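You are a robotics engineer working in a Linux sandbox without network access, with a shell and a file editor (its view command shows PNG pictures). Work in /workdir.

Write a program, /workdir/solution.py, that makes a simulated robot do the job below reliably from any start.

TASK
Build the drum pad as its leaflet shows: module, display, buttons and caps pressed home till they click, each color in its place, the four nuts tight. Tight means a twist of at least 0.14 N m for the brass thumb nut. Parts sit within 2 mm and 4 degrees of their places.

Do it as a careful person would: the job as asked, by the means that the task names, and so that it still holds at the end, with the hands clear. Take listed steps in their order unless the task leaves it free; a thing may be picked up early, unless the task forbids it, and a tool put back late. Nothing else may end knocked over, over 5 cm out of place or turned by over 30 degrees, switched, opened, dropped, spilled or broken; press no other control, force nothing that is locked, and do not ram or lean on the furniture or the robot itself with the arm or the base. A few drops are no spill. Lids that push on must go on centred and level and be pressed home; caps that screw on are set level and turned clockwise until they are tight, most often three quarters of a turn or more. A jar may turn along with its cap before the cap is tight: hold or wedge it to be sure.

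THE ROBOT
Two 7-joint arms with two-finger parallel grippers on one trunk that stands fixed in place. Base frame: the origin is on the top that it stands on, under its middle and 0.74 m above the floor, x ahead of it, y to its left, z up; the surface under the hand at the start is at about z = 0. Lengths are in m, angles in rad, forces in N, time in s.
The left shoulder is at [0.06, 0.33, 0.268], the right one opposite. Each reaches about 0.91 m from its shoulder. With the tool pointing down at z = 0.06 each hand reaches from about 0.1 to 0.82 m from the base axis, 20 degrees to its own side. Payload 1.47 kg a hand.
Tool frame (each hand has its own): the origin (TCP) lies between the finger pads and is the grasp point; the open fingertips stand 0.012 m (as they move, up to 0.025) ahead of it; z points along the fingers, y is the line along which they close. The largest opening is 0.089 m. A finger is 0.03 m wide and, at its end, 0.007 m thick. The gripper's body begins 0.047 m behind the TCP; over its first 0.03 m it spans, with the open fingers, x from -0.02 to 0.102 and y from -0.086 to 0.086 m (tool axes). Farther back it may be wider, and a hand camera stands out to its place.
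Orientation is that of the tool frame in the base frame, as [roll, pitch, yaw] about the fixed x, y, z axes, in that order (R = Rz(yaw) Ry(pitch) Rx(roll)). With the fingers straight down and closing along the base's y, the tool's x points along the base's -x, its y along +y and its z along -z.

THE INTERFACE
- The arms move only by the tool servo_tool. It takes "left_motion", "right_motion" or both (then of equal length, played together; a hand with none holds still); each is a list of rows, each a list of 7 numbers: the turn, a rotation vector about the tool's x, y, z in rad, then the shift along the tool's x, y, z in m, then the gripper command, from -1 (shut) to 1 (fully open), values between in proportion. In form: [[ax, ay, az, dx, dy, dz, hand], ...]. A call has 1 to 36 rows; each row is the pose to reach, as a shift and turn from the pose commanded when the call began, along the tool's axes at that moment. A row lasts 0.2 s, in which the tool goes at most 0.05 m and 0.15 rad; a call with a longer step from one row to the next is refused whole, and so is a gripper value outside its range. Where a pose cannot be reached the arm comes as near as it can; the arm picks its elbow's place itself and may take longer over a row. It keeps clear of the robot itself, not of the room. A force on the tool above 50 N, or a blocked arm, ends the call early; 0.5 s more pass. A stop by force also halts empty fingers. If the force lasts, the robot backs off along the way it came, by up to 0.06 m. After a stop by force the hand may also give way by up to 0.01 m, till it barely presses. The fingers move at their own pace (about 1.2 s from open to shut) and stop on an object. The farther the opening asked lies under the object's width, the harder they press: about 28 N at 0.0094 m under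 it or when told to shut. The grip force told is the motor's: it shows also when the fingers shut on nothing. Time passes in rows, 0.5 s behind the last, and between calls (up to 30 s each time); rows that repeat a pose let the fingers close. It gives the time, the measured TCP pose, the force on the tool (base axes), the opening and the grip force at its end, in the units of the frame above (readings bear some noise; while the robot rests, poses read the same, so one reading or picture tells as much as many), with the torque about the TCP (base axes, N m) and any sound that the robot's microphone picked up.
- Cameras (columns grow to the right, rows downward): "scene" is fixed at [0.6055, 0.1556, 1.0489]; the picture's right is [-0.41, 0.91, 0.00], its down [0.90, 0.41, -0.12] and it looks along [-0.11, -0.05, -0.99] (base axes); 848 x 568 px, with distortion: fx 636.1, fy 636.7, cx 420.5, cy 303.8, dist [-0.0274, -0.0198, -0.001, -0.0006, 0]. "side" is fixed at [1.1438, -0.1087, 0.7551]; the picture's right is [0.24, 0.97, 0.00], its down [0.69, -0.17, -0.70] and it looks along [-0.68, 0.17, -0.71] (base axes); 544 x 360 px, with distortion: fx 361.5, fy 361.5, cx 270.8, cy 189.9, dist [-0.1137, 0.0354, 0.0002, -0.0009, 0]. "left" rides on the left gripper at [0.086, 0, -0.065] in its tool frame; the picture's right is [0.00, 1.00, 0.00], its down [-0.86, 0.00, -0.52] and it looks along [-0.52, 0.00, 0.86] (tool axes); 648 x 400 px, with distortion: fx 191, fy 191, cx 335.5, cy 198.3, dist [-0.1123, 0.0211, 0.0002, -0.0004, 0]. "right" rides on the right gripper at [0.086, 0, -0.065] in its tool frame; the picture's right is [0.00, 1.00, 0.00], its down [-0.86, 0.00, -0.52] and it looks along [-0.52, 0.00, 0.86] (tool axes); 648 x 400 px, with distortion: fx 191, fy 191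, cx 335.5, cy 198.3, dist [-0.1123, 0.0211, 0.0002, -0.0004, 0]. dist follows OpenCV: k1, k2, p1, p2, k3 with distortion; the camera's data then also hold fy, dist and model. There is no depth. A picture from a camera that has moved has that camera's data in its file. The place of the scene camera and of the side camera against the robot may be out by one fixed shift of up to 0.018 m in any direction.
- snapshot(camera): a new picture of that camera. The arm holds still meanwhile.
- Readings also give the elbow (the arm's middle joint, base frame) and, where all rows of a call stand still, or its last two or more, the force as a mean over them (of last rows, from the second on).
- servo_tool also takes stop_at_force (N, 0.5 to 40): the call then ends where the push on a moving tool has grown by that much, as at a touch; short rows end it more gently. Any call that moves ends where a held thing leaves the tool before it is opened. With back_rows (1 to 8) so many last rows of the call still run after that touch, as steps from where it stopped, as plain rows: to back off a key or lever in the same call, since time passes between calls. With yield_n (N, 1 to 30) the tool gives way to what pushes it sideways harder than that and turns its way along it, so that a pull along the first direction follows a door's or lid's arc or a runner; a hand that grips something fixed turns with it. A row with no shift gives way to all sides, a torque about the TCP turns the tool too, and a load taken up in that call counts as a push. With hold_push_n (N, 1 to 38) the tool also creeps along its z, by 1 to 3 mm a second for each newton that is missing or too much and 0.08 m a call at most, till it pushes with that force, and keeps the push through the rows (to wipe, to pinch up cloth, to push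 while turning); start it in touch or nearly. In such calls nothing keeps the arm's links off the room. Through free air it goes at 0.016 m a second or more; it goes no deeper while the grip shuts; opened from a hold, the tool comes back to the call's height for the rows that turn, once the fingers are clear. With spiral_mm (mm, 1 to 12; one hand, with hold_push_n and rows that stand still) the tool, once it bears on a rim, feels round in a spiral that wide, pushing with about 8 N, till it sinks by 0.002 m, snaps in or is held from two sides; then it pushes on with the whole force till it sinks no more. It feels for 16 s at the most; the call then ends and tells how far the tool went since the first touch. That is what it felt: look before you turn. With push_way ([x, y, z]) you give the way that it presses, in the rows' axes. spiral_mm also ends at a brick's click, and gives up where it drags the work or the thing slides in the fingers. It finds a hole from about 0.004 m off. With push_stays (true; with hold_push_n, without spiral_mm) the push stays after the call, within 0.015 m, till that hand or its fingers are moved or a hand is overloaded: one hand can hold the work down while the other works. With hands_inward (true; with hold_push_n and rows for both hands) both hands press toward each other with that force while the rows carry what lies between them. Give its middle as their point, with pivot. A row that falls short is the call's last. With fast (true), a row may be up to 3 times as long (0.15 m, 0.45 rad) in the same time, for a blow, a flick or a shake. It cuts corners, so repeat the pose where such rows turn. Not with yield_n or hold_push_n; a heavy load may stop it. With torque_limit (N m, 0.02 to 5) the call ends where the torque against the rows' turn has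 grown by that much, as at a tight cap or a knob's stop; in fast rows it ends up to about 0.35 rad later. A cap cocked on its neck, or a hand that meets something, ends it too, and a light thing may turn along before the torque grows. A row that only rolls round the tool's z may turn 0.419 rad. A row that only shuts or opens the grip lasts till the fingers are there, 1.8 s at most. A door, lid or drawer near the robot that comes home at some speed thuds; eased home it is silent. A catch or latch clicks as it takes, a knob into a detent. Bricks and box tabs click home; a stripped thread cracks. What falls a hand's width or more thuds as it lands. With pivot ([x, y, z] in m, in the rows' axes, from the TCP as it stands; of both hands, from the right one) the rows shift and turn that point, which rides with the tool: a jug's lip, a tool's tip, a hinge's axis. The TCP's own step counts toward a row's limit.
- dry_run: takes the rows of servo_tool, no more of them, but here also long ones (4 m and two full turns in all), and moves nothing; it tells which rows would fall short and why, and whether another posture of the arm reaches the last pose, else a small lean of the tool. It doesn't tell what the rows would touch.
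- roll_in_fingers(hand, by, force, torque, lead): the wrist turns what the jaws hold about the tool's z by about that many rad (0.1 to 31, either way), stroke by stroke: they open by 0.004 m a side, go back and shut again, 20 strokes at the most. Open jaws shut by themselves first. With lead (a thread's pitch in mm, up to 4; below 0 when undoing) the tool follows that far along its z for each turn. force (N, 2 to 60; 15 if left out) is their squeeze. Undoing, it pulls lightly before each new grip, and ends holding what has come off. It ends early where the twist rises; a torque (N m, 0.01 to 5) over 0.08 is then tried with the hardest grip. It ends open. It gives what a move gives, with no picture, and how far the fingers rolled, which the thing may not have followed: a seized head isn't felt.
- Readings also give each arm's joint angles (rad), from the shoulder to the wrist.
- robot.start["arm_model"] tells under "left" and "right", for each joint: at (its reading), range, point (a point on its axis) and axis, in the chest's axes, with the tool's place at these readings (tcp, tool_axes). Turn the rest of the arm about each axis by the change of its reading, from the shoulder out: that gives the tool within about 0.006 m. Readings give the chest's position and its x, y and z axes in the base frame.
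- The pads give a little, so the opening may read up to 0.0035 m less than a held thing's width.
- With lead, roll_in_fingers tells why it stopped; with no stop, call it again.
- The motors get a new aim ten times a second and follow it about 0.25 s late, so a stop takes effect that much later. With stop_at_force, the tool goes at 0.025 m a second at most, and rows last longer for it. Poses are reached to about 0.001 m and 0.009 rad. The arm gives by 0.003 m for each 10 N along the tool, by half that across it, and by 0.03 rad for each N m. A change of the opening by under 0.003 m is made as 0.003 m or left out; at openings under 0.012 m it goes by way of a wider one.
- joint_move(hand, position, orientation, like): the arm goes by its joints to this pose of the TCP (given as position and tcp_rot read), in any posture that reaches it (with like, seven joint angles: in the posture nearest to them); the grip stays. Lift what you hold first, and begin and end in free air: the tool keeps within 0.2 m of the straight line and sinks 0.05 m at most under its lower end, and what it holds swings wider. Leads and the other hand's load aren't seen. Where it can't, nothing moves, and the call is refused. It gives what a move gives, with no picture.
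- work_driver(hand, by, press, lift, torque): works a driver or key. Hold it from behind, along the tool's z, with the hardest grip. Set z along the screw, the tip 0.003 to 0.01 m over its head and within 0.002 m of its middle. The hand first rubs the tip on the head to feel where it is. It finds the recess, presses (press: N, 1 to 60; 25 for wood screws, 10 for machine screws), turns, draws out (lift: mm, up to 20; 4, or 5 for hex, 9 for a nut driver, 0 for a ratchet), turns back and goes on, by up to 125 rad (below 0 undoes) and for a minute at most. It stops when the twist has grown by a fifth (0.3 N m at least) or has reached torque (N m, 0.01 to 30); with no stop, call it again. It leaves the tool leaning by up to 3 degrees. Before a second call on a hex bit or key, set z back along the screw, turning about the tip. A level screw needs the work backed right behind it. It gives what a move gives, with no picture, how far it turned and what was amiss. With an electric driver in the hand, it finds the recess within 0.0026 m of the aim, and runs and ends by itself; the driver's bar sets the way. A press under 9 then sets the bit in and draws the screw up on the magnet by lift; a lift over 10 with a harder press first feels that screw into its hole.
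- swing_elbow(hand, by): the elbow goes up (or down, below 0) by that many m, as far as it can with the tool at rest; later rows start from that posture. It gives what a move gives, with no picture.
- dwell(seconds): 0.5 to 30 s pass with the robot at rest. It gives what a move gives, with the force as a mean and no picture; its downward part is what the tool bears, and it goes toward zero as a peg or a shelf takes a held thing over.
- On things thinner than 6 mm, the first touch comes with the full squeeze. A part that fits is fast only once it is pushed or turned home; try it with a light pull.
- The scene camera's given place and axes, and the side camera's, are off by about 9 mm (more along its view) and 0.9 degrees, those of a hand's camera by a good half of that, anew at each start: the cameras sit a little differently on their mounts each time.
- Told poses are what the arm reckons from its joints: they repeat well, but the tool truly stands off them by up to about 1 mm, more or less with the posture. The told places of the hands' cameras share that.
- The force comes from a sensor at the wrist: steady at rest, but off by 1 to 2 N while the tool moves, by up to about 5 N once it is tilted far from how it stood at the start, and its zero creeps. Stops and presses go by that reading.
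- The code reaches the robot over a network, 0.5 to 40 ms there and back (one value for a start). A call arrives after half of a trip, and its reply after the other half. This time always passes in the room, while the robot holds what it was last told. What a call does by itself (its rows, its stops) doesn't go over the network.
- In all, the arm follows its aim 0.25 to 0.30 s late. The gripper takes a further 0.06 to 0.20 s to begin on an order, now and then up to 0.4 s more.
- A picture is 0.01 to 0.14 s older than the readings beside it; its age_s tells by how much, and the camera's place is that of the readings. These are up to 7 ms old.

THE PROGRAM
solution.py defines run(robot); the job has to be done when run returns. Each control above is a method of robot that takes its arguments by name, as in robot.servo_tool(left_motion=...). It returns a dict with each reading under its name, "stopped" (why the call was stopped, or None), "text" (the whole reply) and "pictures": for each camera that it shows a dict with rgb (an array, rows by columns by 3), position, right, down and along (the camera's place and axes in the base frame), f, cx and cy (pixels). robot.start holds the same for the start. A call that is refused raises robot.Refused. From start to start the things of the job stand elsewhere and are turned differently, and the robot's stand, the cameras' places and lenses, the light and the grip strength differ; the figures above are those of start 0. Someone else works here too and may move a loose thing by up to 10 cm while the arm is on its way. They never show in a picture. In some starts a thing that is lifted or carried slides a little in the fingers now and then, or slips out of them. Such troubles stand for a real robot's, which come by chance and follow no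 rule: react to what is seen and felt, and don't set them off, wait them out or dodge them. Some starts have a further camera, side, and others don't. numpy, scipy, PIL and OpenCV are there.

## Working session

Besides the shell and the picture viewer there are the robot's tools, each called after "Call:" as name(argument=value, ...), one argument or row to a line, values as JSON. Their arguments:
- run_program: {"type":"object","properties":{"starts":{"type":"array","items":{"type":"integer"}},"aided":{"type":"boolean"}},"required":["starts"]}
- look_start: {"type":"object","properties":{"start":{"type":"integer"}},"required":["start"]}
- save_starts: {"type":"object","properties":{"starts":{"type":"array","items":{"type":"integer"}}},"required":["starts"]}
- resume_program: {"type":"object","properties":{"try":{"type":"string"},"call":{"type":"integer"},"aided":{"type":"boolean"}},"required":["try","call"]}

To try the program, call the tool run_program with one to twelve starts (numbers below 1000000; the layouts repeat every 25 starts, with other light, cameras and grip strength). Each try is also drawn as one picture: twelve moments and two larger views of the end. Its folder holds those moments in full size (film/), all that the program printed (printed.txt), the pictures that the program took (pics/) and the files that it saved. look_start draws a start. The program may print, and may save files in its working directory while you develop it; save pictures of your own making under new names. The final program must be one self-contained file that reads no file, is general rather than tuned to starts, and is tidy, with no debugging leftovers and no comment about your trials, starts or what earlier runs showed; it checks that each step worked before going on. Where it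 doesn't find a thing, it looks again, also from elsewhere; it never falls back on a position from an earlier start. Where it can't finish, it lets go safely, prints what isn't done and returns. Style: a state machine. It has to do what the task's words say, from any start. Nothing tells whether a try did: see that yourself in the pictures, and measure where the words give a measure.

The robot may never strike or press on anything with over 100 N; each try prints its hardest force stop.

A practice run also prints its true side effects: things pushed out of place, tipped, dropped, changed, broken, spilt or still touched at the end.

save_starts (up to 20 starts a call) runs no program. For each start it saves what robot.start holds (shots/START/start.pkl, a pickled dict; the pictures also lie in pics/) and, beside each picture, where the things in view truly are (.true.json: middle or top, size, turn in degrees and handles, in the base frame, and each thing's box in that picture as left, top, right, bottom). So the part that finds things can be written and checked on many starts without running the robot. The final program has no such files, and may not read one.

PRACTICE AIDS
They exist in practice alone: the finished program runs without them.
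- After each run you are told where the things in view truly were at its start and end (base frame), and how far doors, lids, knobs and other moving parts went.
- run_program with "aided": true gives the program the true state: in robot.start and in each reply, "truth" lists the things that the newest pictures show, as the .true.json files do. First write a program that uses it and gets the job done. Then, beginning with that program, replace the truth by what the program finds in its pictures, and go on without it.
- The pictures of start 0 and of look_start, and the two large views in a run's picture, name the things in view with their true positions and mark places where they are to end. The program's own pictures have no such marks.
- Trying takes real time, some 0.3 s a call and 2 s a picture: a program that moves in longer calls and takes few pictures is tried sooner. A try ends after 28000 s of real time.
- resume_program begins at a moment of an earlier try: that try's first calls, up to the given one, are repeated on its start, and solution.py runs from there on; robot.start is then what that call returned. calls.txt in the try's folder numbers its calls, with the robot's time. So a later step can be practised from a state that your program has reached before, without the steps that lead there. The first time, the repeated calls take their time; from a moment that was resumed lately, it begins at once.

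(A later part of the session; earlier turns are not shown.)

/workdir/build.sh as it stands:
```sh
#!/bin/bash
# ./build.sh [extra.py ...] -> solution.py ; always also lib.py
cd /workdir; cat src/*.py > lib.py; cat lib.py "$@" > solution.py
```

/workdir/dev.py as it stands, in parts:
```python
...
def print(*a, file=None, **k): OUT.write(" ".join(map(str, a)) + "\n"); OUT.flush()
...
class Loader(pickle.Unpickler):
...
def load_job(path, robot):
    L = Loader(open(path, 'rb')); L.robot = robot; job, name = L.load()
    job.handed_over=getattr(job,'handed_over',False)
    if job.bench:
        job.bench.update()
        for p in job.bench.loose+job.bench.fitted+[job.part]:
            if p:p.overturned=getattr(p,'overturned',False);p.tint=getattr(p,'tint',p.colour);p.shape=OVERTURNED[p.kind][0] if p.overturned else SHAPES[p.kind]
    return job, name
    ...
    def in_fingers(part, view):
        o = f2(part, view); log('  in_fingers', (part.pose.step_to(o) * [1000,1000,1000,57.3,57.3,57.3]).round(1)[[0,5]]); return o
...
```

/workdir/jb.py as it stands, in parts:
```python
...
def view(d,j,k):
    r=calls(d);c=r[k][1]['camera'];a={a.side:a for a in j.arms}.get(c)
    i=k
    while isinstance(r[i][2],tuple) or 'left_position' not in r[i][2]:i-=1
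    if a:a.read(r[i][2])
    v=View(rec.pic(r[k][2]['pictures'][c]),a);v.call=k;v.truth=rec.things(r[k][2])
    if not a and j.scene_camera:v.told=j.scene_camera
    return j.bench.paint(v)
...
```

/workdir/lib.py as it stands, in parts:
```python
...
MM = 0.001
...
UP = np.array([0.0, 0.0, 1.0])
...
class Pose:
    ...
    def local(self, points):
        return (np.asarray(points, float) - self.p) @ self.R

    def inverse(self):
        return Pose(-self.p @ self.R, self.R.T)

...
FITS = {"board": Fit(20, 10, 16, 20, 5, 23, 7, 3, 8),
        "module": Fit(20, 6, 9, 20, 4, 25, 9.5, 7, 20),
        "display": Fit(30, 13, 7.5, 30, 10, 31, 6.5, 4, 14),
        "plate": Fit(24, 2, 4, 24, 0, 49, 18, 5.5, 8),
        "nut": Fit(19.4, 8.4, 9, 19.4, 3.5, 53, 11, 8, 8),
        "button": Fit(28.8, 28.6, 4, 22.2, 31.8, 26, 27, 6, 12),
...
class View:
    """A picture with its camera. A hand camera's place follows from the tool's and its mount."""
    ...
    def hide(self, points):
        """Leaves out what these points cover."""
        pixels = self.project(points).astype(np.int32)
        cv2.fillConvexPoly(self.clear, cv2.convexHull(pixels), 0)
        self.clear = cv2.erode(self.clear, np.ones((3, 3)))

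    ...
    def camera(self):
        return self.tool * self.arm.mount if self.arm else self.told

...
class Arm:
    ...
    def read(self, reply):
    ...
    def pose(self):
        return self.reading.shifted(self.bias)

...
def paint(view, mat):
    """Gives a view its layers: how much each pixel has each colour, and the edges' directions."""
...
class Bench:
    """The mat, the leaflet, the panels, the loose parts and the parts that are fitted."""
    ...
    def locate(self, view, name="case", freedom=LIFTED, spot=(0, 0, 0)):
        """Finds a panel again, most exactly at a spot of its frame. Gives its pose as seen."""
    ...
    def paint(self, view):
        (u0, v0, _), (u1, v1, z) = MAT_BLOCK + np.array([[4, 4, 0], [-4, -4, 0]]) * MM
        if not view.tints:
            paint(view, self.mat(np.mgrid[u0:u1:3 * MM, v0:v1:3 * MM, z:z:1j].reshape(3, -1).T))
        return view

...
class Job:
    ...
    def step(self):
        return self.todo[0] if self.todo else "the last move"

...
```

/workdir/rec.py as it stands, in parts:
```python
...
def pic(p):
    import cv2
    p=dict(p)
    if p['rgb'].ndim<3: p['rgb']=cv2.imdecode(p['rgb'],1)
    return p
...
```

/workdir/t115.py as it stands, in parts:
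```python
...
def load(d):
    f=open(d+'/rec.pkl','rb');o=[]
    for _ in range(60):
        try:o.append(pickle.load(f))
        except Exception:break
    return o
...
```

```bash
cd /workdir && cat src/h_job.py
```

```text
# ------------------------------------------------------------------------------------------------
# The job
# ------------------------------------------------------------------------------------------------

PATIENCE = 8
TIGHT = 0.23
STROKE = 2.8
THREAD = 0.9 * MM
RUN_DOWN = 24
HANGING = 0.026
CLINGING = 0.85
FIRM = 32
HARDEST = 47
HOPS = (around(1.3, 6), around(2.5, 10))


class Job:
    """The state machine. Each state is a method that returns the next; None ends the job."""

    def __init__(self, robot):
        self.robot = robot
        self.arms = [Arm(robot, side) for side in ("right", "left")]
        self.arm, self.todo = self.arms[0], list(STEPS)
        self.planner = self.bench = self.scene_camera = None
        self.part = self.plan = self.held = self.place = self.seat = None
        self.width, self.turned, self.handed_over = 0.0, 0.0, False
        self.setbacks = self.moves = self.tries = self.states = 0

    def run(self):
        state = self.survey
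        while state:
            self.states += 1
            try:
                state = state()
            except (Setback, self.robot.Refused, ValueError) as trouble:
                print(f"Setback with {self.step}: {trouble}.")
                self.setbacks += 1
                state = self.recover if self.setbacks < PATIENCE + 6 else None
        print(f"Not done: {', '.join(map(str, self.todo))}." if self.todo else "All done.")

    @property
    def step(self):
        return self.todo[0] if self.todo else "the last move"

    # Helpers

    def travel(self, goal, opening=None):
        """Takes the working arm to goal, over everything and with what it holds."""
        arm, load, pace = self.arm, np.zeros((0, 3)), BRISK
        if self.held and self.step.kind in PANELS:
            load, pace = self.held(box_points(*PANELS[self.step.kind].blocks[0], 0.02)), STEADY
        elif self.held:
            load, pace = self.part.at(self.held).skin, CARRYING
        arm.grip = arm.grip if opening is None else opening
        direct = arm.aim.near(goal, 0.012, 0.15)
        arm.follow([goal] if direct else self.planner.route(arm, goal, load) if self.planner
                   else list(arm.arc(goal)), goal, pace)
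        if self.emptied():
            raise Setback("it left the fingers")

    def emptied(self):
        """Whether the fingers have lost what they held."""
        return self.held and self.arm.opening < self.width - 5 * MM

    def park(self):
        if not self.arm.pose.near(self.arm.home, 0.01, 0.05):
            self.travel(self.arm.home, FULL_OPENING)
            self.arm.unwind()

    def use(self, arm):
        if arm is not self.arm:
            self.park()
            self.arm = arm

    def view_from(self, pose, opening=LOOKING):
        """A list of the view from that pose; it is empty if there is no pose."""
        if pose is None:
            return []
        with contextlib.suppress(FellShort):
            self.travel(pose, opening)
        return [self.arm.look()]

    def scene_view(self):
        for arm in self.arms:
            self.use(arm)
        self.park()
        return View(self.robot.snapshot(camera="scene")["pictures"]["scene"])

    def own_panel(self):
        """The loose panel on the working arm's side, and that side of the mat."""
        return ("plate", -1) if self.arm.side == "right" else ("board", 1)

    def views_over(self, point, height, turns):
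        yaws = self.arm.azimuth(point) + np.array(turns) * DEG
        return [view for yaw in yaws for view in self.view_from(
            self.planner.viewpoint(self.arm, point, height, yaw=yaw), FULL_OPENING)]

    def views_along_mat(self, v):
        points = self.bench.mat([(self.own_panel()[1] * u, v, MAT) for u in (0.36, 0.21, 0.06)])
        return [view for point in points for view in self.views_over(point, 0.21, [0])]

    def handy(self, point):
        return min(self.arms, key=lambda arm: abs(apart(point, arm.shoulder) - 0.45))

    def find(self, views, centre, radius, lost=False, laid=None):
        """Brings the map up to date around centre. Gives the nearest part for this step there."""
        views = [self.bench.paint(view) for view in views]
        steps = [step for step in self.todo if step.kind == self.step.kind]
        found = self.bench.find_parts(views, centre, radius, self.step.colour if lost else None,
                                      steps, laid)
        self.bench.renew(found, views, centre, radius, [(s.kind, s.colour) for s in self.todo])
        return min((part for part in self.wanted() if part in found),
                   key=lambda part: apart(part.pose.p, centre), default=None)

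    def wanted(self):
        return [part for part in self.bench.loose
                if (part.kind, part.colour) == (self.step.kind, self.step.colour)]

    def take(self, pose):
        """Comes down on the thing at that pose as planned and closes the fingers on it."""
        arm, plan = self.arm, self.plan
        self.travel(plan.pick.raised(HOVER), plan.opening)
        arm.settle(plan.pick, 0.8 * MM)
        for _ in range(2):
            if not arm.lower(arm.pose.p[2] - plan.pick.p[2], 6, SLOW):
                break
        if arm.pose.p[2] > plan.pick.p[2] + 2 * MM:
            raise Setback("the fingers met something on their way down")
        arm.open_to(0)
        self.width, held = plan.opening - 2 * GAP, plan.pick.inverse() * pose
        if not -4.5 * MM < arm.opening - self.width < 1.5 * MM:
            arm.open_to(max(plan.opening, arm.opening + GAP))
            raise Setback("the fingers didn't close on it as they should")
        self.held = held.shifted(arm.pose.local(plan.pick.p) * [1, 0, 1])
        self.place = self.bench.case.inverse() * plan.put * held
        self.tries, arm.clicked = 0, False

    def height(self):
        """How far what is held stands above its seat."""
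        return (self.arm.pose * self.held).p[2] - self.seat.p[2]

    def lower_in(self):
        """Lowers what is held into its seat, trying around it if need be. True if it went in.

        A socket that brings the board up with it has found its header too.
        """
        arm, fit, panel = self.arm, FITS[self.step.kind], self.step.kind in PANELS
        home, unloaded = self.seat * self.held.inverse(), arm.force[2]
        mouth = home.p[2] + fit.mouth
        firm = fit.probe if panel or self.step.kind == "nut" else FIRM
        socket = self.step.kind in ("module", "display")
        for hop in HOPS[self.tries]:
            goal = home.shifted(home.R @ hop)
            arm.move(goal.at_height(arm.aim.p[2]))
            if self.height() > fit.entry + 8 * MM:
                arm.lower(self.height() - fit.entry - 5 * MM, 5, SLOW)
            arm.settle(goal, angle=0.004 if panel else 0.012)
            arm.press(lambda z: firm if z < mouth else fit.probe, home.p[2] - 2 * MM)
            if self.emptied() and not arm.clicked:
                raise Setback("it left the fingers")
            if self.step.kind == "nut" and self.height() < 1.5 * MM:
                raise Setback("it doesn't meet the thread")
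            if socket and self.height() < -1.5 * MM and not arm.clicked:
                raise Setback("it has given way in the fingers")
            if arm.clicked or self.height() < fit.mouth:
                return True
            arm.lift(max(fit.entry - self.height(), 0) + 4 * MM)
            if socket and unloaded - arm.force[2] > CLINGING:
                arm.lower(self.height(), 4)
                return True
        self.tries += 1
        if self.tries == len(HOPS):
            raise Setback("it doesn't go in")
        return False

    def let_go(self):
        self.held = None
        self.arm.open_to(self.width + 2 * GAP)

    def put_down(self, depth):
        """Lowers what is held by depth or till it touches, and leaves it there. Gives its pose."""
        if not self.arm.lower(depth - 7 * MM, 4, SLOW):
            self.arm.lower(7 * MM, 4)
        pose = self.arm.pose * self.held
        self.let_go()
        self.arm.lift(HOVER)
        return pose

    def done(self):
        """Leaves the step behind, with the hand clear of it."""
        self.arm.lift(0.035)
        if self.step.kind not in PANELS:
            self.bench.loose.remove(self.part)
            self.bench.fitted.append(self.part.at(self.place))
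        self.todo.pop(0)
        self.setbacks = self.moves = self.states = self.turned = 0
        self.part = None
        return self.choose

    # States: finding things

    def survey(self):
        """Finds the panels, calibrates both hands' cameras on them and maps the parts."""
        scene = self.scene_view()
        rough, panels, views = search_kit(scene), {}, [scene]
        self.bench = Bench(rough, search_leaflet(scene, rough["case"]))
        self.planner = Planner(self.bench, self.arms)
        for arm in self.arms:
            self.use(arm)
            name, side = self.own_panel()
            own = self.views_over(rough[name].p, 0.2, [70 * side, -70 * side])
            along = self.views_along_mat(-0.17)
            case = self.views_over(rough["case"]((0.05 * side, 0, 0)), 0.2, [60, -60])
            shown = [name] * len(own) + [None] * len(along) + ["case"] * len(case)
            found, misfit = calibrate(arm, own + along + case, shown, rough)
            if misfit > 0.8 or not {name, "case"} <= set(found):
                raise Setback(f"the {arm.side} camera's pictures don't agree")
            off = panels.setdefault("case", found["case"]).p - found["case"].p
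            arm.bias, panels[name] = arm.bias + off, found[name].shifted(off)
            views += own + along + case
        align_scene(scene, rough, panels)
        self.bench = Bench(panels, search_leaflet(scene, panels["case"]))
        self.planner = Planner(self.bench, self.arms)
        self.scene_camera = scene.told
        self.find(views, self.bench.case.p, 0.62)
        return self.choose

    def choose(self):
        if not self.todo or self.setbacks > PATIENCE or self.states > 90:
            return self.finish
        if self.step.kind in PANELS:
            return self.take_panel
        if self.part not in self.wanted():
            self.part = min(self.wanted(), default=None, key=lambda part: (
                not PANELS["case"].covers(self.bench.case, part.pose.p),
                part.pose.tilt - part.score))
        return self.inspect if self.part else self.search

    def search(self):
        """Looks over the whole mat again for a part that is missing."""
        scene = self.scene_view()
        scene.told = self.scene_camera
        if self.step.kind in PANELS:
            self.bench.find_again(self.step.kind, scene)
            point = self.bench.panels[self.step.kind].p
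            self.use(self.handy(point))
            self.bench.measure_fallen(self.step.kind, self.views_over(point, 0.26, [60, -60]))
            return self.choose
        views = [scene]
        for arm in self.arms:
            self.use(arm)
            views += self.views_along_mat(-0.17) + self.views_along_mat(0.02)
        if not self.find(views, self.bench.case.p, 0.62, lost=True):
            raise Setback("it is nowhere to be seen")
        return self.choose

    def inspect(self):
        """Looks at the part from two sides or more, and plans what to do with it."""
        point = self.part.pose.p
        plan = self.planner.for_part(self.part, self.step, self.moves)
        laid = self.part if self.moves and abs(self.part.pose.axis[2]) < 0.7 else None
        self.use(plan.arm if plan else self.handy(point))
        viewpoint = functools.partial(self.planner.viewpoint, self.arm)
        above = plan.pick.raised(HOVER) if plan else viewpoint(point, 0.17)
        views = self.view_from(viewpoint(point, 0.17, unlike=[above(MOUNT.p)] if above else []))
        views += self.view_from(above)
        self.bench.loose.remove(self.part)
        self.part = self.find(views, point, 0.07, lost=True, laid=laid)
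        if not self.part:
            for _ in range(2):
                views += self.view_from(viewpoint(point, 0.22, unlike=[v.camera.p for v in views]))
            self.part = self.find(views[-2:], point, 0.16, lost=True)
            return self.choose
        if self.part.overturned or self.part.shape.holes and self.part.lead < 0.09:
            for side in level(heading(self.part.pose.axis) + np.arange(3) * np.pi / 2):
                views += self.view_from(viewpoint(self.part.pose.p, 0.13, side=side))
            self.part = self.find(views, self.part.pose.p, 0.03, lost=True, laid=laid)
        self.plan = self.part and self.planner.for_part(self.part, self.step, self.moves)
        if self.part and not self.plan:
            self.part, self.plan = self.planner.clearing(self.part)
            plan = self.plan
        if not self.plan:
            raise Setback("there is no way to take it")
        self.handed_over = not (self.handed_over or self.plan.arm is self.arm or plan is self.plan)
        return self.choose if self.handed_over else self.take_part

    # States: the board and the plate

    def take_panel(self):
        """Looks at the case from where the panel will hang over it, then takes the panel.

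        One that has fallen onto the case goes back to its stand first.
        """
        name, bench = self.step.kind, self.bench
        back = bench.in_the_way(name)
        for look_at in ("case", name, None)[int(back):]:
            goal = bench.rests[name] if back else bench.case * self.step.place
            self.plan = self.planner.for_panel(name, goal)
            if not self.plan:
                raise Setback("there is no way to take it")
            self.use(self.plan.arm)
            if look_at == "case":
                view, = self.view_from(self.plan.put.raised(HANGING), self.plan.opening)
                self.seat = bench.locate(view, "case", LOOSE) * self.step.place
            elif look_at:
                view, = self.view_from(self.plan.pick.raised(HOVER), self.plan.opening)
                bench.locate(view, name)
        self.take(bench.panels[name])
        return self.put_back if back else self.fit_panel

    def put_back(self):
        """Lays the panel that is held on its stand."""
        name, bench = self.step.kind, self.bench
        self.travel((bench.rests[name] * self.held.inverse()).raised(HOVER))
        self.put_down(HOVER + 3 * MM)
        bench.panels[name] = bench.rests[name]
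        bench.update()
        return self.choose

    def fit_panel(self):
        """Hangs the panel over the case, sees how it sits in the fingers and lowers it."""
        arm, name = self.arm, self.step.kind
        self.travel((self.seat * self.held.inverse()).raised(HANGING))
        pose, share = find_held_panel(name, arm.look(), arm.pose * self.held)
        if share < 0.45:
            raise Setback("it doesn't show as it should in the fingers")
        self.held = arm.pose.inverse() * pose
        if not self.lower_in():
            return self.fit_panel
        self.let_go()
        self.bench.mounted[name] = self.step.place
        self.bench.update()
        return self.done()

    # States: the small parts

    def take_part(self):
        pose = self.part.pose
        self.use(self.plan.arm)
        self.take(Pose.flat(pose.p, pose.yaw) if self.plan.final else pose)
        self.bench.loose.remove(self.part)
        if not self.plan.final:
            return self.set_down
        self.seat = self.bench.case * self.step.place
        centred = apart(pose.p, self.seat.p) < 2 * MM
        aligned = not self.part.shape.box or abs(wrap(pose.yaw - self.seat.yaw)) < 3 * DEG
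        sunk = self.height() < FITS[self.step.kind].mouth + 2 * MM
        return self.fasten if centred and aligned and sunk else self.fit_part

    def set_down(self):
        """Puts the part on a free spot of the mat, turned as planned."""
        self.travel(self.plan.put.raised(HOVER))
        pose = self.put_down(HOVER + MM)
        if pose.tilt < 35 * DEG:
            pose = Pose.flat(pose.p, pose.yaw).at_height(MAT + self.part.shape.height / 2)
        self.part = self.part.at(pose)
        self.bench.loose.append(self.part)
        self.moves += 1
        return self.choose

    def fit_part(self):
        """Holds the part over its seat, sees both in one picture and lowers it in."""
        arm, fit = self.arm, FITS[self.step.kind]
        self.travel((self.bench.case * self.place * self.held.inverse()).raised(0.08 - fit.foot))
        view = self.bench.paint(arm.look())
        expected, self.held = self.held, in_fingers(self.part.at(self.held), view)
        if not self.held.near(expected, 2.2 * MM, 0.3):
            raise Setback("it doesn't sit in the fingers as it should")
        view.hide(arm.pose(self.part.at(self.held).skin))
        self.bench.locate(view, spot=self.place.p + UP * (fit.entry - self.part.shape.height / 2))
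        self.seat = self.bench.case * self.place
        return self.fasten if self.lower_in() else self.fit_part

    def fasten(self):
        """Leaves the part in its seat, where it counts as loose till it has clicked or is tight."""
        self.let_go()
        self.part = self.part.at(self.seat)
        self.bench.loose.append(self.part)
        return self.screw if self.step.kind == "nut" else self.press

    def press(self):
        """Presses the part home with the shut fingers, unless it has clicked already."""
        arm = self.arm
        top = self.seat.p[2] + self.part.shape.height / 2 + tip_lead(0)
        for _ in range(2):
            if not arm.clicked:
                arm.move(Pose(self.seat.p, arm.aim.R).at_height(top + 0.01))
                arm.open_to(0)
                arm.press(lambda z: HARDEST, top - 3 * MM)
        if not arm.clicked:
            raise Setback("it doesn't click home")
        return self.done()

    def screw(self):
        """Runs the nut down stroke by stroke, till a slow stroke confirms that it is tight."""
        arm, snug = self.arm, False
        lowest = self.seat.p[2] - self.part.shape.height / 2 + 2.5 * MM + tip_lead(self.width)
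        for _ in range(16):
            first = min(max(arm.twist, 1 - STROKE), STROKE) if snug else STROKE
            arm.roll_to(first)
            arm.open_to(0)
            if arm.opening < self.width - 5 * MM:
                raise Setback("it isn't on its stud")
            stopped = arm.roll_to(*((first - 1, 0.1) if snug else [-STROKE]), torque_limit=TIGHT)
            self.turned += first - arm.twist
            sinking = THREAD * (first - arm.twist) / (2 * np.pi)
            arm.open_to(self.plan.opening)
            if stopped and snug and self.turned > RUN_DOWN:
                return self.done()
            snug = stopped and not snug
            arm.move(arm.aim.at_height(max(arm.aim.p[2] - sinking, lowest)))
        raise Setback("it doesn't get tight")

    # States: trouble and the end

    def recover(self):
        """Gets the hand clear, puts down what it still holds, or looks for what it has lost."""
        arm = self.arm
        arm.aim = arm.pose
        arm.play([arm.aim] * 2)
        lost, panel = self.emptied(), self.todo and self.step.kind in PANELS
        if lost:
            self.held = None
        arm.lift(max((0.16 if panel else 0.12) - arm.aim.p[2], 0.01))
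        if self.setbacks > PATIENCE + 2 or self.setbacks > PATIENCE and not self.held:
            return self.finish
        if self.held and panel:
            return self.put_back
        if self.held:
            self.plan = self.planner.set_aside(arm, self.part.at(self.held), self.width + 2 * GAP)
            if not self.plan:
                raise Setback("there is no room to put it down")
            return self.set_down
        self.park()
        if not self.scene_camera:
            return self.survey
        return self.search if lost or panel and self.setbacks > 1 else self.choose

    def finish(self):
        """Lowers what is still held till it touches, lets go and takes both hands away."""
        if self.held:
            self.put_down(self.arm.aim.p[2])
        for arm in self.arms:
            self.use(arm)
        self.park()


def run(robot):
    Job(robot).run()
```

```bash
cd /workdir && cat mk119.py t118.py t117.py dev.py e1.py sm; cat rec.py t76.py; ls runs | tail -30; df -h . | tail -1
```

```text
from t76 import *
import glob,re
out=[]
for d in sorted(glob.glob('runs/034_start*')+glob.glob('runs/030_start*')+glob.glob('runs/028_start*'))[int(sys.argv[1])::2]:
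    L=open(d+'/out.txt').read().splitlines();r=rec.load(d)
    class Rb: start=r[0][2]
    for i,l in enumerate(L):
        m=re.match(r'STATE #(\d+) \S+ fit_part the \w+ (nut|button|cap) at \((.*?)\)',l)
        if not m:continue
        n=int(m[1]);look=None;k=0;last=n
        for x in L[i+1:]:
            if x.startswith('STATE') or x.startswith('SETB'):break
            q=re.match(r'\s+#(\d+) ',x)
            if q:last=int(q[1])
            if q and 'look' in x:look=last
            if x.startswith('  pressed'):k+=1
            if x.startswith('  height'):end=last;h=float(x.split()[1])
        if not look or not k or not (x.startswith('STATE') and ('screw' in x or 'press' in x)):continue
        if m[2]!='nut' and k==1 and (n%4):continue
        before=max(j for j in range(look) if not isinstance(r[j][2],tuple) and 'left_position' in r[j][2])
        out.append(dict(d=d,n=n,kind=m[2],at=m[3],hops=k,start=r[0][2] if 0 else None,before=r[before][2],look=r[look][2],end=r[end][2]))
pickle.dump(out,open('seat%s.pkl'%sys.argv[1],'wb'));print(len(out))
from t76 import *
ims=[]
for s,n in((242,321),(223,380),(224,277),(226,285)):
    d='runs/034_start%d'%s
    job,V=state_views(d,'%d_fit_part.pkl'%n,range(n,n+8));v=job.bench.paint(V[0]);arm=job.arm
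    tool=v.tool;held=in_fingers(job.part.at(job.held),v);v.hide(tool(job.part.at(held).skin))
    edges=job.bench.outline('case',v)[0];old=job.bench.case
    pose=job.bench.locate(v,spot=job.place.p+UP*(.011-.0065))
    print(s,'seat moved (tool axes)',(tool.R.T@((job.bench.case*job.place).p-(old*job.place).p)/MM).round(2),'seen z',((pose.p-old.p)/MM).round(1),'seen',v.sees(pose(edges[:,:3])).sum())
    im=rec.draw(v,placed(edges[v.sees(pose(edges[:,:3]))],pose),2,col=(255,0,255))
    rec.draw(v,placed(ring(100,-72,15,2.5,10),pose),2,im,col=(0,255,0))
    ims.append(im[60:660,250:1050])
cv2.imwrite('v/a.png',np.vstack([np.hstack(ims[:2]),np.hstack(ims[2:])])[...,::-1])
import glob,re,collections,numpy as np
for run in ('019','021','028','030','034'):
    R=collections.defaultdict(list)
    for d in sorted(glob.glob('runs/%s_start*'%run)):
        st=None
        for l in open(d+'/out.txt'):
            if l.startswith('STATE'):
                m=re.search(r'fit_part the brass nut at \((.*?)\)',l);st=m and m[1]
            if not st:continue
            if l.startswith('  held'):n=0;yaw=float(re.findall(r'\[(.*?)\]',l)[1].split()[2])
            if l.startswith('  pressed'):n+=1
            m=re.match(r'\s+#\d+ \S+ (\w)',l)
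            if m and m[1] in 'lr' and 'look' not in l:side=m[1]
            m=re.match(r'  height (\S+) clicked \w+ xy \[(.*)\]',l)
            if m:R[st].append([n,*map(float,m[2].split()),yaw,side=='l'])
    for k in sorted(R):
        A=np.array(R[k]);print(run,'%-10s'%k,len(A),'hopped',(A[:,0]>1).sum(),'xy',A[:,1:3].mean(0).round(2),A[:,1:3].std(0).round(2),'yaw corr',A[:,3].mean().round(2),'left',A[:,4].sum())


# ---- development only: recorder ----
import pickle, time, traceback, os
OUT = open('out.txt', 'w')
np.set_printoptions(suppress=True, linewidth=200)
def log(*a):
    print(*[np.round(x, 4) if isinstance(x, (np.ndarray, float)) else x for x in a], file=OUT, flush=True)
def print(*a, file=None, **k): OUT.write(" ".join(map(str, a)) + "\n"); OUT.flush()
def things(o):
    T=o.get('truth',[]);return T['things'] if isinstance(T,dict) else T
class Recorder:
    def __init__(s, robot):
        s._r = robot; s.start = robot.start; s.Refused = robot.Refused; s.f = open('rec.pkl', 'wb'); s.last = robot.start; s.n = 0; s.clock = 0; s.truth=[]
        pickle.dump(('start', {}, s.slim(robot.start)), s.f); s.t0 = time.time()
    def slim(s, o):
        o = dict(o)
        if o.get('pictures'): o['pictures'] = {c: {k: (cv2.imencode('.png', np.asarray(v,np.uint8))[1] if k == 'rgb' else v) for k, v in p.items()} for c, p in o['pictures'].items()}
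        return o
    def __getattr__(s, name):
        def call(**kw):
            s.n += 1
            try:
                o = getattr(s._r, name)(**kw)
            except s._r.Refused as e:
                pickle.dump((name, kw, ('refused', str(e))), s.f); s.f.flush(); log('  REFUSED', name, str(e)); raise
            pickle.dump((name, kw, s.slim(o)), s.f); s.f.flush(); s.last = o; s.clock = o.get('clock', s.clock)
            if name == 'snapshot': s.truth = things(o)
            ex = {k[:22]+(k[-9:] if 'leant' in k else ''): str(v)[:100].replace('the force on the tool changed by as much as','F').replace(' (right hand)','').replace(' (left hand)','') for k, v in o.items() if v is not None and not k.startswith('stopped in') and not (name=='swing_elbow' and 'out of reach' in k) and k not in ('text', 'taken', 'pictures', 'truth', 'clock', 'chest position', 'chest axes') and not k.startswith(('left_', 'right_', 'left joints', 'right joints', 'hardest', 'stops so'))}
            side = kw.get('hand') or ('left' if 'left_motion' in kw else 'right')
            opts = {k: v for k, v in kw.items() if not k.endswith('motion') and k not in ('fast','position','orientation','like','hand')}
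            if name != 'snapshot': log('     #%d %.1f %s %s n%d' % (s.n, s.clock, side[0], name[:5], len(kw.get(side + '_motion', []))), (np.array(o[side + '_position']) * 1000).round(1), 'w%.1f' % (o[side + '_gripper_width'] * 1000), 'F', o[side + '_ft_force'], 'Tz', o[side + '_ft_torque'][2], 'q3', o[side + '_joint angles'][2], opts or '', ex or '')
            else: log('     #%d look' % s.n, kw['camera'])
            return o
        return call
def desc(p):
    if not p:return 'NONE'
    a=pointing_angles(p.pick.R);b=pointing_angles(p.put.R)
    return '%s %s c%.1f pick(l%d r%d) put(l%d R%.2f)'%(p.arm.side[0],'FIT' if p.final else 'stage',p.cost,a[1]/DEG,a[2]/DEG,b[1]/DEG,apart(p.put.p,p.arm.shoulder))
def versus(robot, pose, word):
    T=[t for t in robot.truth if word in t['name']]
    if not T: return ''
    t=min(T,key=lambda t:np.linalg.norm(pose.p-t['centre']));e=(pose.p-t['centre'])/MM
    return '' if np.linalg.norm(e)>25 else 'ERR %s tilt %.1f/%s yaw %.2f'%(e.round(2),pose.tilt/DEG,t['tilt'],wrap(pose.yaw-t['yaw']*DEG)/DEG)
class Saver(pickle.Pickler):
    def persistent_id(s, o):
        if isinstance(o, Recorder): return 'robot'
        if isinstance(o, Relief): return 'relief'
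class Loader(pickle.Unpickler):
    def persistent_load(s, k): return s.robot if k == 'robot' else None
    def find_class(s, m, n): return globals()[n] if n in globals() and not m.startswith(('numpy','builtins','copy')) else super().find_class(m, n)
def load_job(path, robot):
    L = Loader(open(path, 'rb')); L.robot = robot; job, name = L.load()
    job.handed_over=getattr(job,'handed_over',False)
    if job.bench:
        job.bench.update()
        for p in job.bench.loose+job.bench.fitted+[job.part]:
            if p:p.overturned=getattr(p,'overturned',False);p.tint=getattr(p,'tint',p.colour);p.shape=OVERTURNED[p.kind][0] if p.overturned else SHAPES[p.kind]
    return job, name
STATES = [n for n in ('survey choose search inspect take_panel put_back fit_panel check_panel take_part set_down fit_part fasten press screw check_nut recover finish').split() if hasattr(Job, n)]
def instrument():
    import sys, types
    if __name__ not in sys.modules or getattr(sys.modules[__name__], 'Job', None) is not Job:
        m = types.ModuleType(__name__); m.__dict__.update(globals()); sys.modules[__name__] = m
    os.makedirs('st', exist_ok=True)
    def wrapped(name, f):
        def state(job):
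            r = job.robot
            if name not in ('choose','fasten'):
                log('STATE #%d %.1f %s %s wall %d' % (r.n, r.clock, name, job.step, time.time() - r.t0))
                with open('st/%d_%s.pkl' % (r.n, name), 'wb') as o: Saver(o).dump((job, name))
            if globals().get('STOP') and STOP(job, name): return None
            try: nxt = f(job)
            except Setback as e: log('SETBACK', job.step, e); raise
            if name == 'survey': log('  parts', len(job.bench.loose), 'bias', [(a.bias/MM).round(1) for a in job.arms])
            if name == 'inspect' and job.part: log('  part sc %.2f lead %.2f tilt %d' % (job.part.score, job.part.lead, job.part.pose.tilt / DEG), desc(job.plan), versus(r, job.part.pose, job.part.kind))
            return nxt
        return state
    for n in STATES: setattr(Job, n, wrapped(n, getattr(Job, n)))
    f0 = Job.lower_in
    def lower_in(job, *a):
        k = job.step.kind
        log('  held', (job.held.p / MM).round(2), (turn_vector((job.seat*job.held.inverse()).R@job.plan.put.R.T) / DEG).round(2), versus(job.robot, job.arm.pose * job.held, k))
        for n in job.bench.mounted: log('  ', n, versus(job.robot, job.bench.panels[n], n))
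        try: return f0(job, *a)
        finally: log('  height %.1f' % (job.height() / MM), 'clicked', job.arm.clicked, 'xy', (job.arm.pose.R.T@((job.arm.pose * job.held).p - job.seat.p) / MM).round(2)[:2])
    Job.lower_in = lower_in
    f2 = globals()['in_fingers']
    def in_fingers(part, view):
        o = f2(part, view); log('  in_fingers', (part.pose.step_to(o) * [1000,1000,1000,57.3,57.3,57.3]).round(1)[[0,5]]); return o
    globals()['in_fingers'] = in_fingers
    f3 = Arm.press
    def press(arm, forces, floor):
        n = arm.robot.n; f3(arm, forces, floor); log('  pressed calls', arm.robot.n - n, 'over floor %.1f' % ((arm.pose.p[2] - floor) / MM), arm.clicked)
    Arm.press = press
    f1 = globals()['fit_edges']
    def fit_edges(*a, **k):
        o = f1(*a, **k); log('  fit_edges n%d share %.2f' % (len(a[0]), o[1]), (a[1].step_to(o[0]) * [1000,1000,1000,57.3,57.3,57.3]).round(2)); return o
    globals()['fit_edges'] = fit_edges
def run(robot):
    robot = Recorder(robot); instrument()
    try:
        if globals().get('RESUME'):
            job, name = load_job(RESUME, robot); robot.n = int(os.path.basename(RESUME).split('_')[0])
            job.survey = getattr(job, name); job.run()
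        else:
            job = Job(robot)
            if globals().get('PREP'): PREP(job)
            job.run()
    except Exception: log(traceback.format_exc()); raise
    log('END', robot.clock, 'real', int(time.time() - robot.t0), 'rss', __import__('resource').getrusage(0).ru_maxrss // 1024, len(job.todo))
STOP=lambda job,name: job.robot.clock>2600
#!/usr/bin/env python3
# sm RUN : one summary per start
import sys,glob,re
for d in sorted(glob.glob('runs/%03d_start*'%int(sys.argv[1])),key=lambda d:int(d.split('start')[1])):
    if len(sys.argv)>2 and d.split('start')[1] not in sys.argv[2:]:continue
    L=open(d+'/out.txt').read().splitlines();n=0;ev=[];step='';presses=0;name=''
    for l in L:
        m=re.match(r'\s+#(\d+) ',l)
        if m:n=int(m[1])
        if l.startswith('STATE'):
            w=l.split();name=w[3];step=' '.join(w[5:-2]).replace(' at ','').replace(', ',',')
            if name=='search':ev.append('#%d search %s'%(n,step))
        if l.startswith('SETBACK'):ev.append('#%d %s %s: %s'%(n,name,step,re.sub(r'SETBACK the \w+( \w+ at \(.*?\))? ','',l)))
        if m and re.search('arm le|lean|would meet|blocked|left the|thud|crack|out of reac',l) and not (ev and ev[-1].startswith('  ') and n-int(ev[-1].split()[0][1:])<6):ev.append('  #%d %s'%(n,l[l.rfind('{'):][:130]))
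        if l.startswith('  held'):presses=0
        if l.startswith('  pressed'):presses+=1
        if l.startswith('  height') and presses>1:ev.append('#%d hops %d %s'%(n,presses,step))
        if 'REFUSED' in l or 'Error' in l:ev.append(l[:200])
    print('==',d,L[-2][:70],'|',L[-1]);print('\n'.join(ev[:40]))
import pickle
def load(d):
    out=[];f=open(d+'/rec.pkl','rb')
    while True:
        try: out.append(pickle.load(f))
        except Exception: return out
def pic(p):
    import cv2
    p=dict(p)
    if p['rgb'].ndim<3: p['rgb']=cv2.imdecode(p['rgb'],1)
    return p
def things(o):
    T=o.get('truth',[]);return T['things'] if isinstance(T,dict) else T
def views(d,upto=10**9,first=0):
    import lib
    r=load(d)
    class Rb: start=r[0][2]
    arms={s:lib.Arm(Rb,s) for s in('left','right')};V=[]
    for k,(name,kw,o) in enumerate(r):
        if isinstance(o,tuple) or k>upto:continue
        if 'left_position' in o:
            for a in arms.values():a.read(o)
        if name=='snapshot' and k>=first:
            c=kw['camera'];v=lib.View(pic(o['pictures'][c]),arms.get(c));v.name=c;v.call=k;v.truth=things(o);v.w=arms[c].opening if c in arms else None;V.append(v)
    return arms,V,r
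def draw(v,edges,scale=2,im=None,col=(255,0,255)):
    import cv2,numpy as np
    if im is None: im=cv2.resize(v.rgb.astype(np.uint8),None,fx=scale,fy=scale,interpolation=cv2.INTER_CUBIC)
    for p in v.project(edges[:,:3]):
        if np.abs(p).max()<3000: cv2.circle(im,tuple(np.round(((p+.5)*scale-.5)*16).astype(int)),16,col,-1,cv2.LINE_AA,4)
    return im
import sys,pickle,numpy as np,cv2
exec(open('lib.py').read());exec(open('dev.py').read().split("def versus")[0].replace("OUT = open('out.txt', 'w')","OUT=sys.stdout")); exec("class Saver"+open('dev.py').read().split("class Saver")[1].split("STATES =")[0])
import rec
def state_views(d,st,calls):
    r=rec.load(d)
    class Rb: start=r[0][2]
    job,name=load_job(d+'/st/'+st,Rb);arms={a.side:a for a in job.arms};V=[]
    for k,(n,kw,o) in enumerate(r):
        if isinstance(o,tuple) or k>max(calls):continue
        if 'left_position' in o:
            for a in job.arms:a.read(o)
        if n=='snapshot' and k in calls:
            c=kw['camera'];v=View(rec.pic(o['pictures'][c]),arms.get(c));v.call=k;v.truth=things(o);V.append(v)
    return job,V
def crop(v,p,half=28,scale=5):
    x,y=v.project(p);return cv2.resize(cv2.getRectSubPix(v.rgb.astype(np.uint8),(2*half,2*half),(float(x),float(y))),None,fx=scale,fy=scale,interpolation=cv2.INTER_CUBIC)[...,::-1]
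if __name__=='__main__':
    rows=[]
    for st,a,b in(('405_inspect.pkl',405,413),('792_inspect.pkl',792,804),('781_set_down.pkl',0,0)):
        if not a:continue
        import os
        st=min((f for f in os.listdir('runs/028_start127/st') if 'inspect' in f),key=lambda f:abs(int(f.split('_')[0])-a))
        a=int(st.split('_')[0])
        job,V=state_views('runs/028_start127',st,range(a,a+13));p=job.part.pose.p
        print(st,[v.call for v in V],job.part.pose.axis.round(2),[(v.camera.p-p).round(3) for v in V])
        row=[crop(v,p) for v in V][:4];rows.append(np.hstack(row+[0*row[0]]*(4-len(row))))
    cv2.imwrite('v/a.png',np.vstack(rows))
031_start63
031_start67
032_start50
032_start51
032_start52
032_start54
032_start55
032_start56
032_start59
032_start60
032_start63
032_start67
033_start50
033_start51
033_start52
033_start54
033_start56
033_start57
033_start60
033_start63
034_start219
034_start220
034_start222
034_start223
034_start224
034_start225
034_start226
034_start228
034_start242
034_start250
/dev/vda        252G   16G   66G  20% /
```

```bash
cd /workdir && ./build.sh dev.py e1.py && cat > t120.py <<'E'
from t76 import *
import collections
OUT=open('/dev/null','w');import builtins
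D=pickle.load(open('seat%s.pkl'%sys.argv[1],'rb'));starts={};res=[]
o0=Bench.outline
def variant(drop):
    def outline(self,name,view):
        edges,top,place=o0(self,name,view)
        if top=='plate' and drop:
            edges=edges.copy();loc=place.local(edges[:,:3])
            outer=(np.abs(loc[:,0])>.109)|(np.abs(loc[:,1])>.081)
            eye=self.panels[name].local(view.camera.p)
            facing=outer&((np.cross(edges[:,3:],UP)*(eye-edges[:,:3])).sum(1)>0)
            if drop>0:edges[facing,2]-=drop*MM
            else:edges=edges[~facing]
        return edges,top,place
    return outline
for e in D:
    d=e['d']
    if d not in starts:
        starts={d:pickle.load(open(d+'/rec.pkl','rb'))[2]}
    class Rb: start=starts[d]
    out=[]
    for drop in (0,4,-1):
        job,_=load_job(d+'/st/%d_fit_part.pkl'%e['n'],Rb);arm=job.arm;arm.read(e['before'])
        fit=FITS[job.step.kind]
        if drop==0:
            v=job.bench.paint(View(rec.pic(e['look']['pictures'][arm.side]),arm))
            held=in_fingers(job.part.at(job.held),v);v.hide(arm.pose(job.part.at(held).skin))
        Bench.outline=variant(drop)
        old=job.bench.case
        try:pose=job.bench.locate(v,spot=job.place.p+UP*(fit.entry-job.part.shape.height/2))
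        except Setback:out.append([np.nan]*3);continue
        goal=job.bench.case*job.place*held.inverse();arm.read(e['end'])
        out.append([*(goal.R.T@(arm.pose.p-goal.p)/MM)[:2],(pose.p-old.p)[2]/MM])
    res.append((d,e['n'],e['kind'],e['at'],e['hops'],np.array(out)))
pickle.dump(res,open('o120_%s.pkl'%sys.argv[1],'wb'))
E
export OMP_NUM_THREADS=1; time (python3 t120.py 0 & python3 t120.py 1; wait)
cat > t121.py <<'E'
import pickle,numpy as np,collections
np.set_printoptions(suppress=True,linewidth=200)
R=pickle.load(open('o120_0.pkl','rb'))+pickle.load(open('o120_1.pkl','rb'));G=collections.defaultdict(list)
for d,n,k,at,h,o in R:G[(k,at if k=='nut' else '')].append(o)
for k in sorted(G):
    A=np.array(G[k]);print(k,len(A))
    for j in range(A.shape[1]):print('    ',np.nanmean(A[:,j],0).round(2),np.nanstd(A[:,j],0).round(2),'max',np.nanmax(np.linalg.norm(A[:,j,:2],axis=1)).round(2),'>1:',(np.linalg.norm(A[:,j,:2],axis=1)>1).sum())
for d,n,k,at,h,o in R:
    if h>1:print(d[5:],n,k,at,h,o.round(1).tolist())
E
python3 t121.py
```

```text
('button', '') 84
     [-0.02  0.18  0.33] [0.4  0.26 0.3 ] max 1.65 >1: 3
     [0.39 0.16 0.11] [0.37 0.29 0.36] max 1.65 >1: 6
     [0.4  0.16 0.06] [0.4  0.24 0.39] max 1.65 >1: 8
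('cap', '') 26
     [ 0.48 -0.17  0.45] [0.46 0.41 0.3 ] max 1.46 >1: 6
     [ 0.69 -0.16  0.39] [0.52 0.47 0.32] max 2.05 >1: 10
     [ 0.6  -0.09  0.4 ] [0.57 0.38 0.33] max 1.77 >1: 7
('nut', '-100, -72') 26
     [-0.14  0.2   0.46] [0.66 0.39 0.62] max 1.9 >1: 4
     [0.38 0.14 0.1 ] [0.57 0.46 0.36] max 1.74 >1: 5
     [ 0.6   0.46 -0.04] [0.71 0.83 0.48] max 3.29 >1: 7
('nut', '-100, 72') 25
     [0.18 0.18 0.17] [0.57 0.34 0.3 ] max 1.45 >1: 4
     [0.22 0.23 0.14] [0.57 0.38 0.31] max 1.35 >1: 6
     [0.2  0.26 0.13] [0.58 0.36 0.31] max 1.43 >1: 4
('nut', '100, -72') 25
     [-0.8   0.05  0.71] [0.81 0.37 0.4 ] max 2.57 >1: 11
     [ 0.29  0.17 -0.04] [0.73 0.49 0.5 ] max 1.54 >1: 10
     [ 0.43  0.33 -0.02] [0.86 0.79 0.59] max 2.6 >1: 14
('nut', '100, 72') 26
     [0.05 0.02 0.42] [0.51 0.42 0.18] max 1.99 >1: 3
     [0.08 0.01 0.41] [0.53 0.44 0.18] max 2.05 >1: 3
     [ 0.08 -0.    0.41] [0.51 0.42 0.18] max 2.0 >1: 3
028_start102 327 nut 100, 72 3 [[-1.1, 1.1, 0.4], [-1.1, 1.1, 0.4], [-1.1, 1.1, 0.4]]
028_start102 406 nut 100, -72 4 [[-1.2, 0.1, 0.6], [-1.4, 0.3, 0.8], [-1.2, -0.1, 0.6]]
028_start102 531 nut -100, 72 3 [[0.2, 0.9, -0.7], [0.3, 1.1, -0.7], [0.3, 1.0, -0.7]]
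028_start102 673 button -24, -8 3 [[0.2, 0.3, 0.6], [0.2, 0.3, 0.6], [0.2, 0.3, 0.5]]
028_start102 781 button 72, -8 4 [[-0.3, -0.1, 0.1], [-0.1, -0.1, 0.1], [-0.0, -0.1, 0.1]]
028_start102 949 button -24, -50 3 [[-0.8, 0.5, -0.1], [0.4, 0.2, -0.4], [0.6, 0.1, -0.5]]
028_start102 1070 button 72, -50 4 [[0.3, 0.3, 0.0], [1.1, 0.4, -0.7], [1.2, 0.3, -0.8]]
028_start112 255 nut 100, 72 2 [[-0.7, -0.0, 0.5], [-0.7, -0.2, 0.4], [-0.6, -0.1, 0.5]]
028_start112 619 button -24, -8 3 [[0.5, 0.4, 0.2], [0.6, 0.3, 0.2], [0.7, 0.3, 0.1]]
028_start112 747 button 72, -8 3 [[-0.0, 0.2, 0.2], [-0.0, 0.2, 0.2], [0.7, 0.1, 0.1]]
028_start112 812 button -72, -50 3 [[-0.0, 0.5, -0.3], [0.7, 0.2, -0.8], [1.1, 0.4, -1.2]]
028_start112 961 button -24, -50 4 [[-0.5, 0.2, 0.3], [0.3, -0.0, -0.1], [0.6, -0.2, -0.1]]
028_start112 1035 button 24, -50 4 [[-0.3, 0.1, 0.3], [0.5, 0.2, -0.0], [0.1, 0.2, 0.2]]
028_start114 631 button 72, -8 3 [[0.6, 0.1, -0.0], [0.8, 0.2, -0.1], [0.6, 0.2, -0.1]]
028_start114 836 button 24, -50 5 [[-0.6, -0.0, 0.1], [0.1, -0.1, -0.1], [-0.1, -0.0, -0.1]]
028_start118 285 nut 100, -72 5 [[-1.3, -0.7, 1.1], [0.5, 0.3, 0.2], [1.0, 0.6, 0.1]]
028_start118 588 button -72, -8 4 [[-0.3, 0.7, 0.0], [0.3, 0.9, -0.3], [0.0, 0.8, -0.2]]
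028_start118 655 button -24, -8 4 [[0.1, 0.4, -0.0], [0.1, 0.4, -0.0], [0.1, 0.4, -0.0]]
028_start118 884 button 24, -50 3 [[0.0, 0.2, 0.3], [0.5, 0.1, 0.2], [0.3, 0.2, 0.3]]
030_start127 309 nut -100, -72 3 [[-1.9, 0.1, 1.3], [0.2, 0.1, -0.2], [-0.1, 0.1, 0.1]]
030_start127 780 button 72, -8 4 [[0.3, 0.1, -0.1], [0.3, 0.1, -0.1], [0.4, 0.0, -0.2]]
030_start127 890 button -24, -50 3 [[-0.4, 0.6, 0.2], [0.8, 0.1, -0.0], [0.7, 0.2, -0.0]]
030_start127 951 button 24, -50 4 [[-0.6, -0.1, 0.4], [0.8, -0.2, 0.2], [0.8, -0.1, 0.2]]
030_start202 538 button -24, -8 4 [[-0.2, 0.3, 0.1], [-0.2, 0.3, 0.1], [-0.2, 0.3, 0.1]]
030_start202 705 button -72, -50 3 [[-0.2, 0.6, 0.3], [0.3, 0.3, 0.0], [0.3, 0.5, -0.1]]
030_start202 769 button -24, -50 4 [[0.6, 1.2, 0.6], [1.1, 0.9, 0.4], [0.9, 1.0, 0.5]]
030_start202 854 button 24, -50 4 [[-0.1, 0.5, 0.4], [0.8, 0.2, 0.2], [0.6, 0.2, 0.2]]
030_start202 932 button 72, -50 5 [[-0.3, 0.1, 0.5], [0.5, 0.5, 0.4], [0.5, 0.5, 0.4]]
030_start206 279 nut 100, 72 2 [[1.9, -0.5, 0.7], [2.0, -0.6, 0.6], [1.9, -0.5, 0.7]]
030_start215 755 button 24, -50 3 [[-0.6, 0.8, 0.5], [0.5, 0.5, 0.0], [0.4, 0.6, 0.1]]
030_start218 747 button 24, -50 4 [[-0.4, -0.2, 0.4], [0.4, -0.2, 0.0], [0.4, -0.2, 0.1]]
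034_start224 277 nut 100, -72 4 [[-1.3, -0.3, 1.0], [0.2, 0.3, -0.1], [0.3, -0.7, -0.3]]
034_start226 285 nut 100, -72 3 [[-0.9, 0.3, 1.0], [0.8, 0.7, 0.2], [1.1, 1.2, 0.2]]
034_start242 393 nut 100, -72 6 [[-2.2, 0.3, 0.8], [-0.2, 0.3, -0.4], [0.0, 0.7, -0.4]]
034_start242 875 button -24, -50 4 [[-0.5, 0.1, 0.7], [-0.0, -0.1, 0.3], [-0.2, -0.0, 0.5]]
034_start242 1020 button 72, -50 4 [[-0.2, -0.2, 1.2], [0.7, 0.2, 0.6], [1.0, 0.2, 0.4]]
028_start103 201 nut 100, 72 3 [[0.1, 1.2, 0.2], [0.1, 1.2, 0.2], [0.1, 1.2, 0.2]]
028_start103 589 button -24, -50 2 [[-0.0, -0.2, 0.5], [0.5, -0.4, 0.2], [0.3, -0.3, 0.3]]
028_start103 706 button 72, -50 4 [[-0.2, 0.2, 0.6], [-0.7, 0.9, 1.2], [0.5, -0.1, 0.1]]
028_start111 268 nut 100, -72 3 [[-0.3, 0.9, 0.4], [0.5, 0.5, -0.3], [0.8, 0.9, -0.4]]
028_start111 475 button -72, -8 4 [[-0.4, -0.1, 0.1], [-0.4, -0.1, 0.1], [-0.4, -0.1, 0.1]]
028_start111 548 button 24, -8 4 [[0.4, 0.1, 0.1], [0.4, 0.1, 0.1], [0.4, 0.1, 0.1]]
028_start113 305 nut 100, -72 3 [[-0.7, 0.7, 0.2], [0.9, 0.9, -0.4], [1.0, 0.6, -0.6]]
028_start113 660 button -24, -50 3 [[-0.1, 0.3, 0.3], [0.7, 0.1, 0.2], [0.2, 0.1, 0.3]]
028_start113 780 button 72, -50 4 [[0.1, 0.5, 0.5], [0.9, 0.6, -0.2], [1.2, 0.1, -0.6]]
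028_start117 757 button -72, -50 3 [[0.2, 0.5, 0.7], [0.9, -0.1, -0.1], [1.1, 0.3, -0.4]]
028_start117 929 button 24, -50 4 [[-0.3, 0.3, 0.4], [0.3, 0.2, 0.2], [0.2, 0.2, 0.2]]
028_start127 238 nut -100, -72 4 [[-1.1, -0.1, 1.6], [0.9, -0.1, -0.1], [1.0, -0.4, 0.0]]
030_start204 278 nut 100, -72 4 [[-2.0, 0.2, 1.0], [-0.0, 0.9, -0.0], [-0.1, 1.2, 0.2]]
030_start214 549 button 24, -8 4 [[0.0, 0.3, 0.2], [0.1, 0.4, 0.2], [0.1, 0.4, 0.2]]
030_start214 625 button 72, -8 3 [[0.1, 0.1, 0.1], [0.1, 0.1, 0.0], [0.1, 0.1, -0.0]]
030_start214 689 button -72, -50 3 [[0.5, 0.2, 0.2], [0.7, 0.2, -0.0], [0.9, 0.2, -0.2]]
030_start214 755 button -24, -50 4 [[-0.1, 0.1, 0.0], [0.2, 0.0, 0.0], [0.3, 0.1, -0.0]]
030_start214 835 button 24, -50 2 [[0.3, -0.1, 0.5], [0.6, -0.1, 0.3], [0.7, -0.2, 0.3]]
030_start221 377 nut 100, -72 4 [[-1.5, 0.7, 0.6], [0.4, 0.9, -1.0], [1.9, 1.8, -2.4]]
030_start221 648 button 24, -8 4 [[-0.3, 0.5, 0.8], [-0.3, 0.5, 0.8], [-0.3, 0.5, 0.8]]
030_start221 926 button 72, -50 4 [[-0.6, 0.4, 0.2], [0.0, 0.6, -0.3], [-0.0, 0.4, -0.3]]
034_start220 154 nut -100, -72 4 [[-1.5, 1.0, 1.3], [0.8, 1.0, -0.4], [2.1, 2.5, -1.4]]
034_start223 380 nut 100, -72 4 [[-2.6, 0.0, 0.0], [-1.3, -0.4, -1.0], [-1.4, 0.9, -0.3]]
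034_start223 983 button 72, -50 2 [[-0.3, 0.1, 0.3], [0.5, 0.2, -0.3], [0.7, 0.0, -0.5]]
real	0m17.353s
user	0m30.446s
sys	0m0.440s
```

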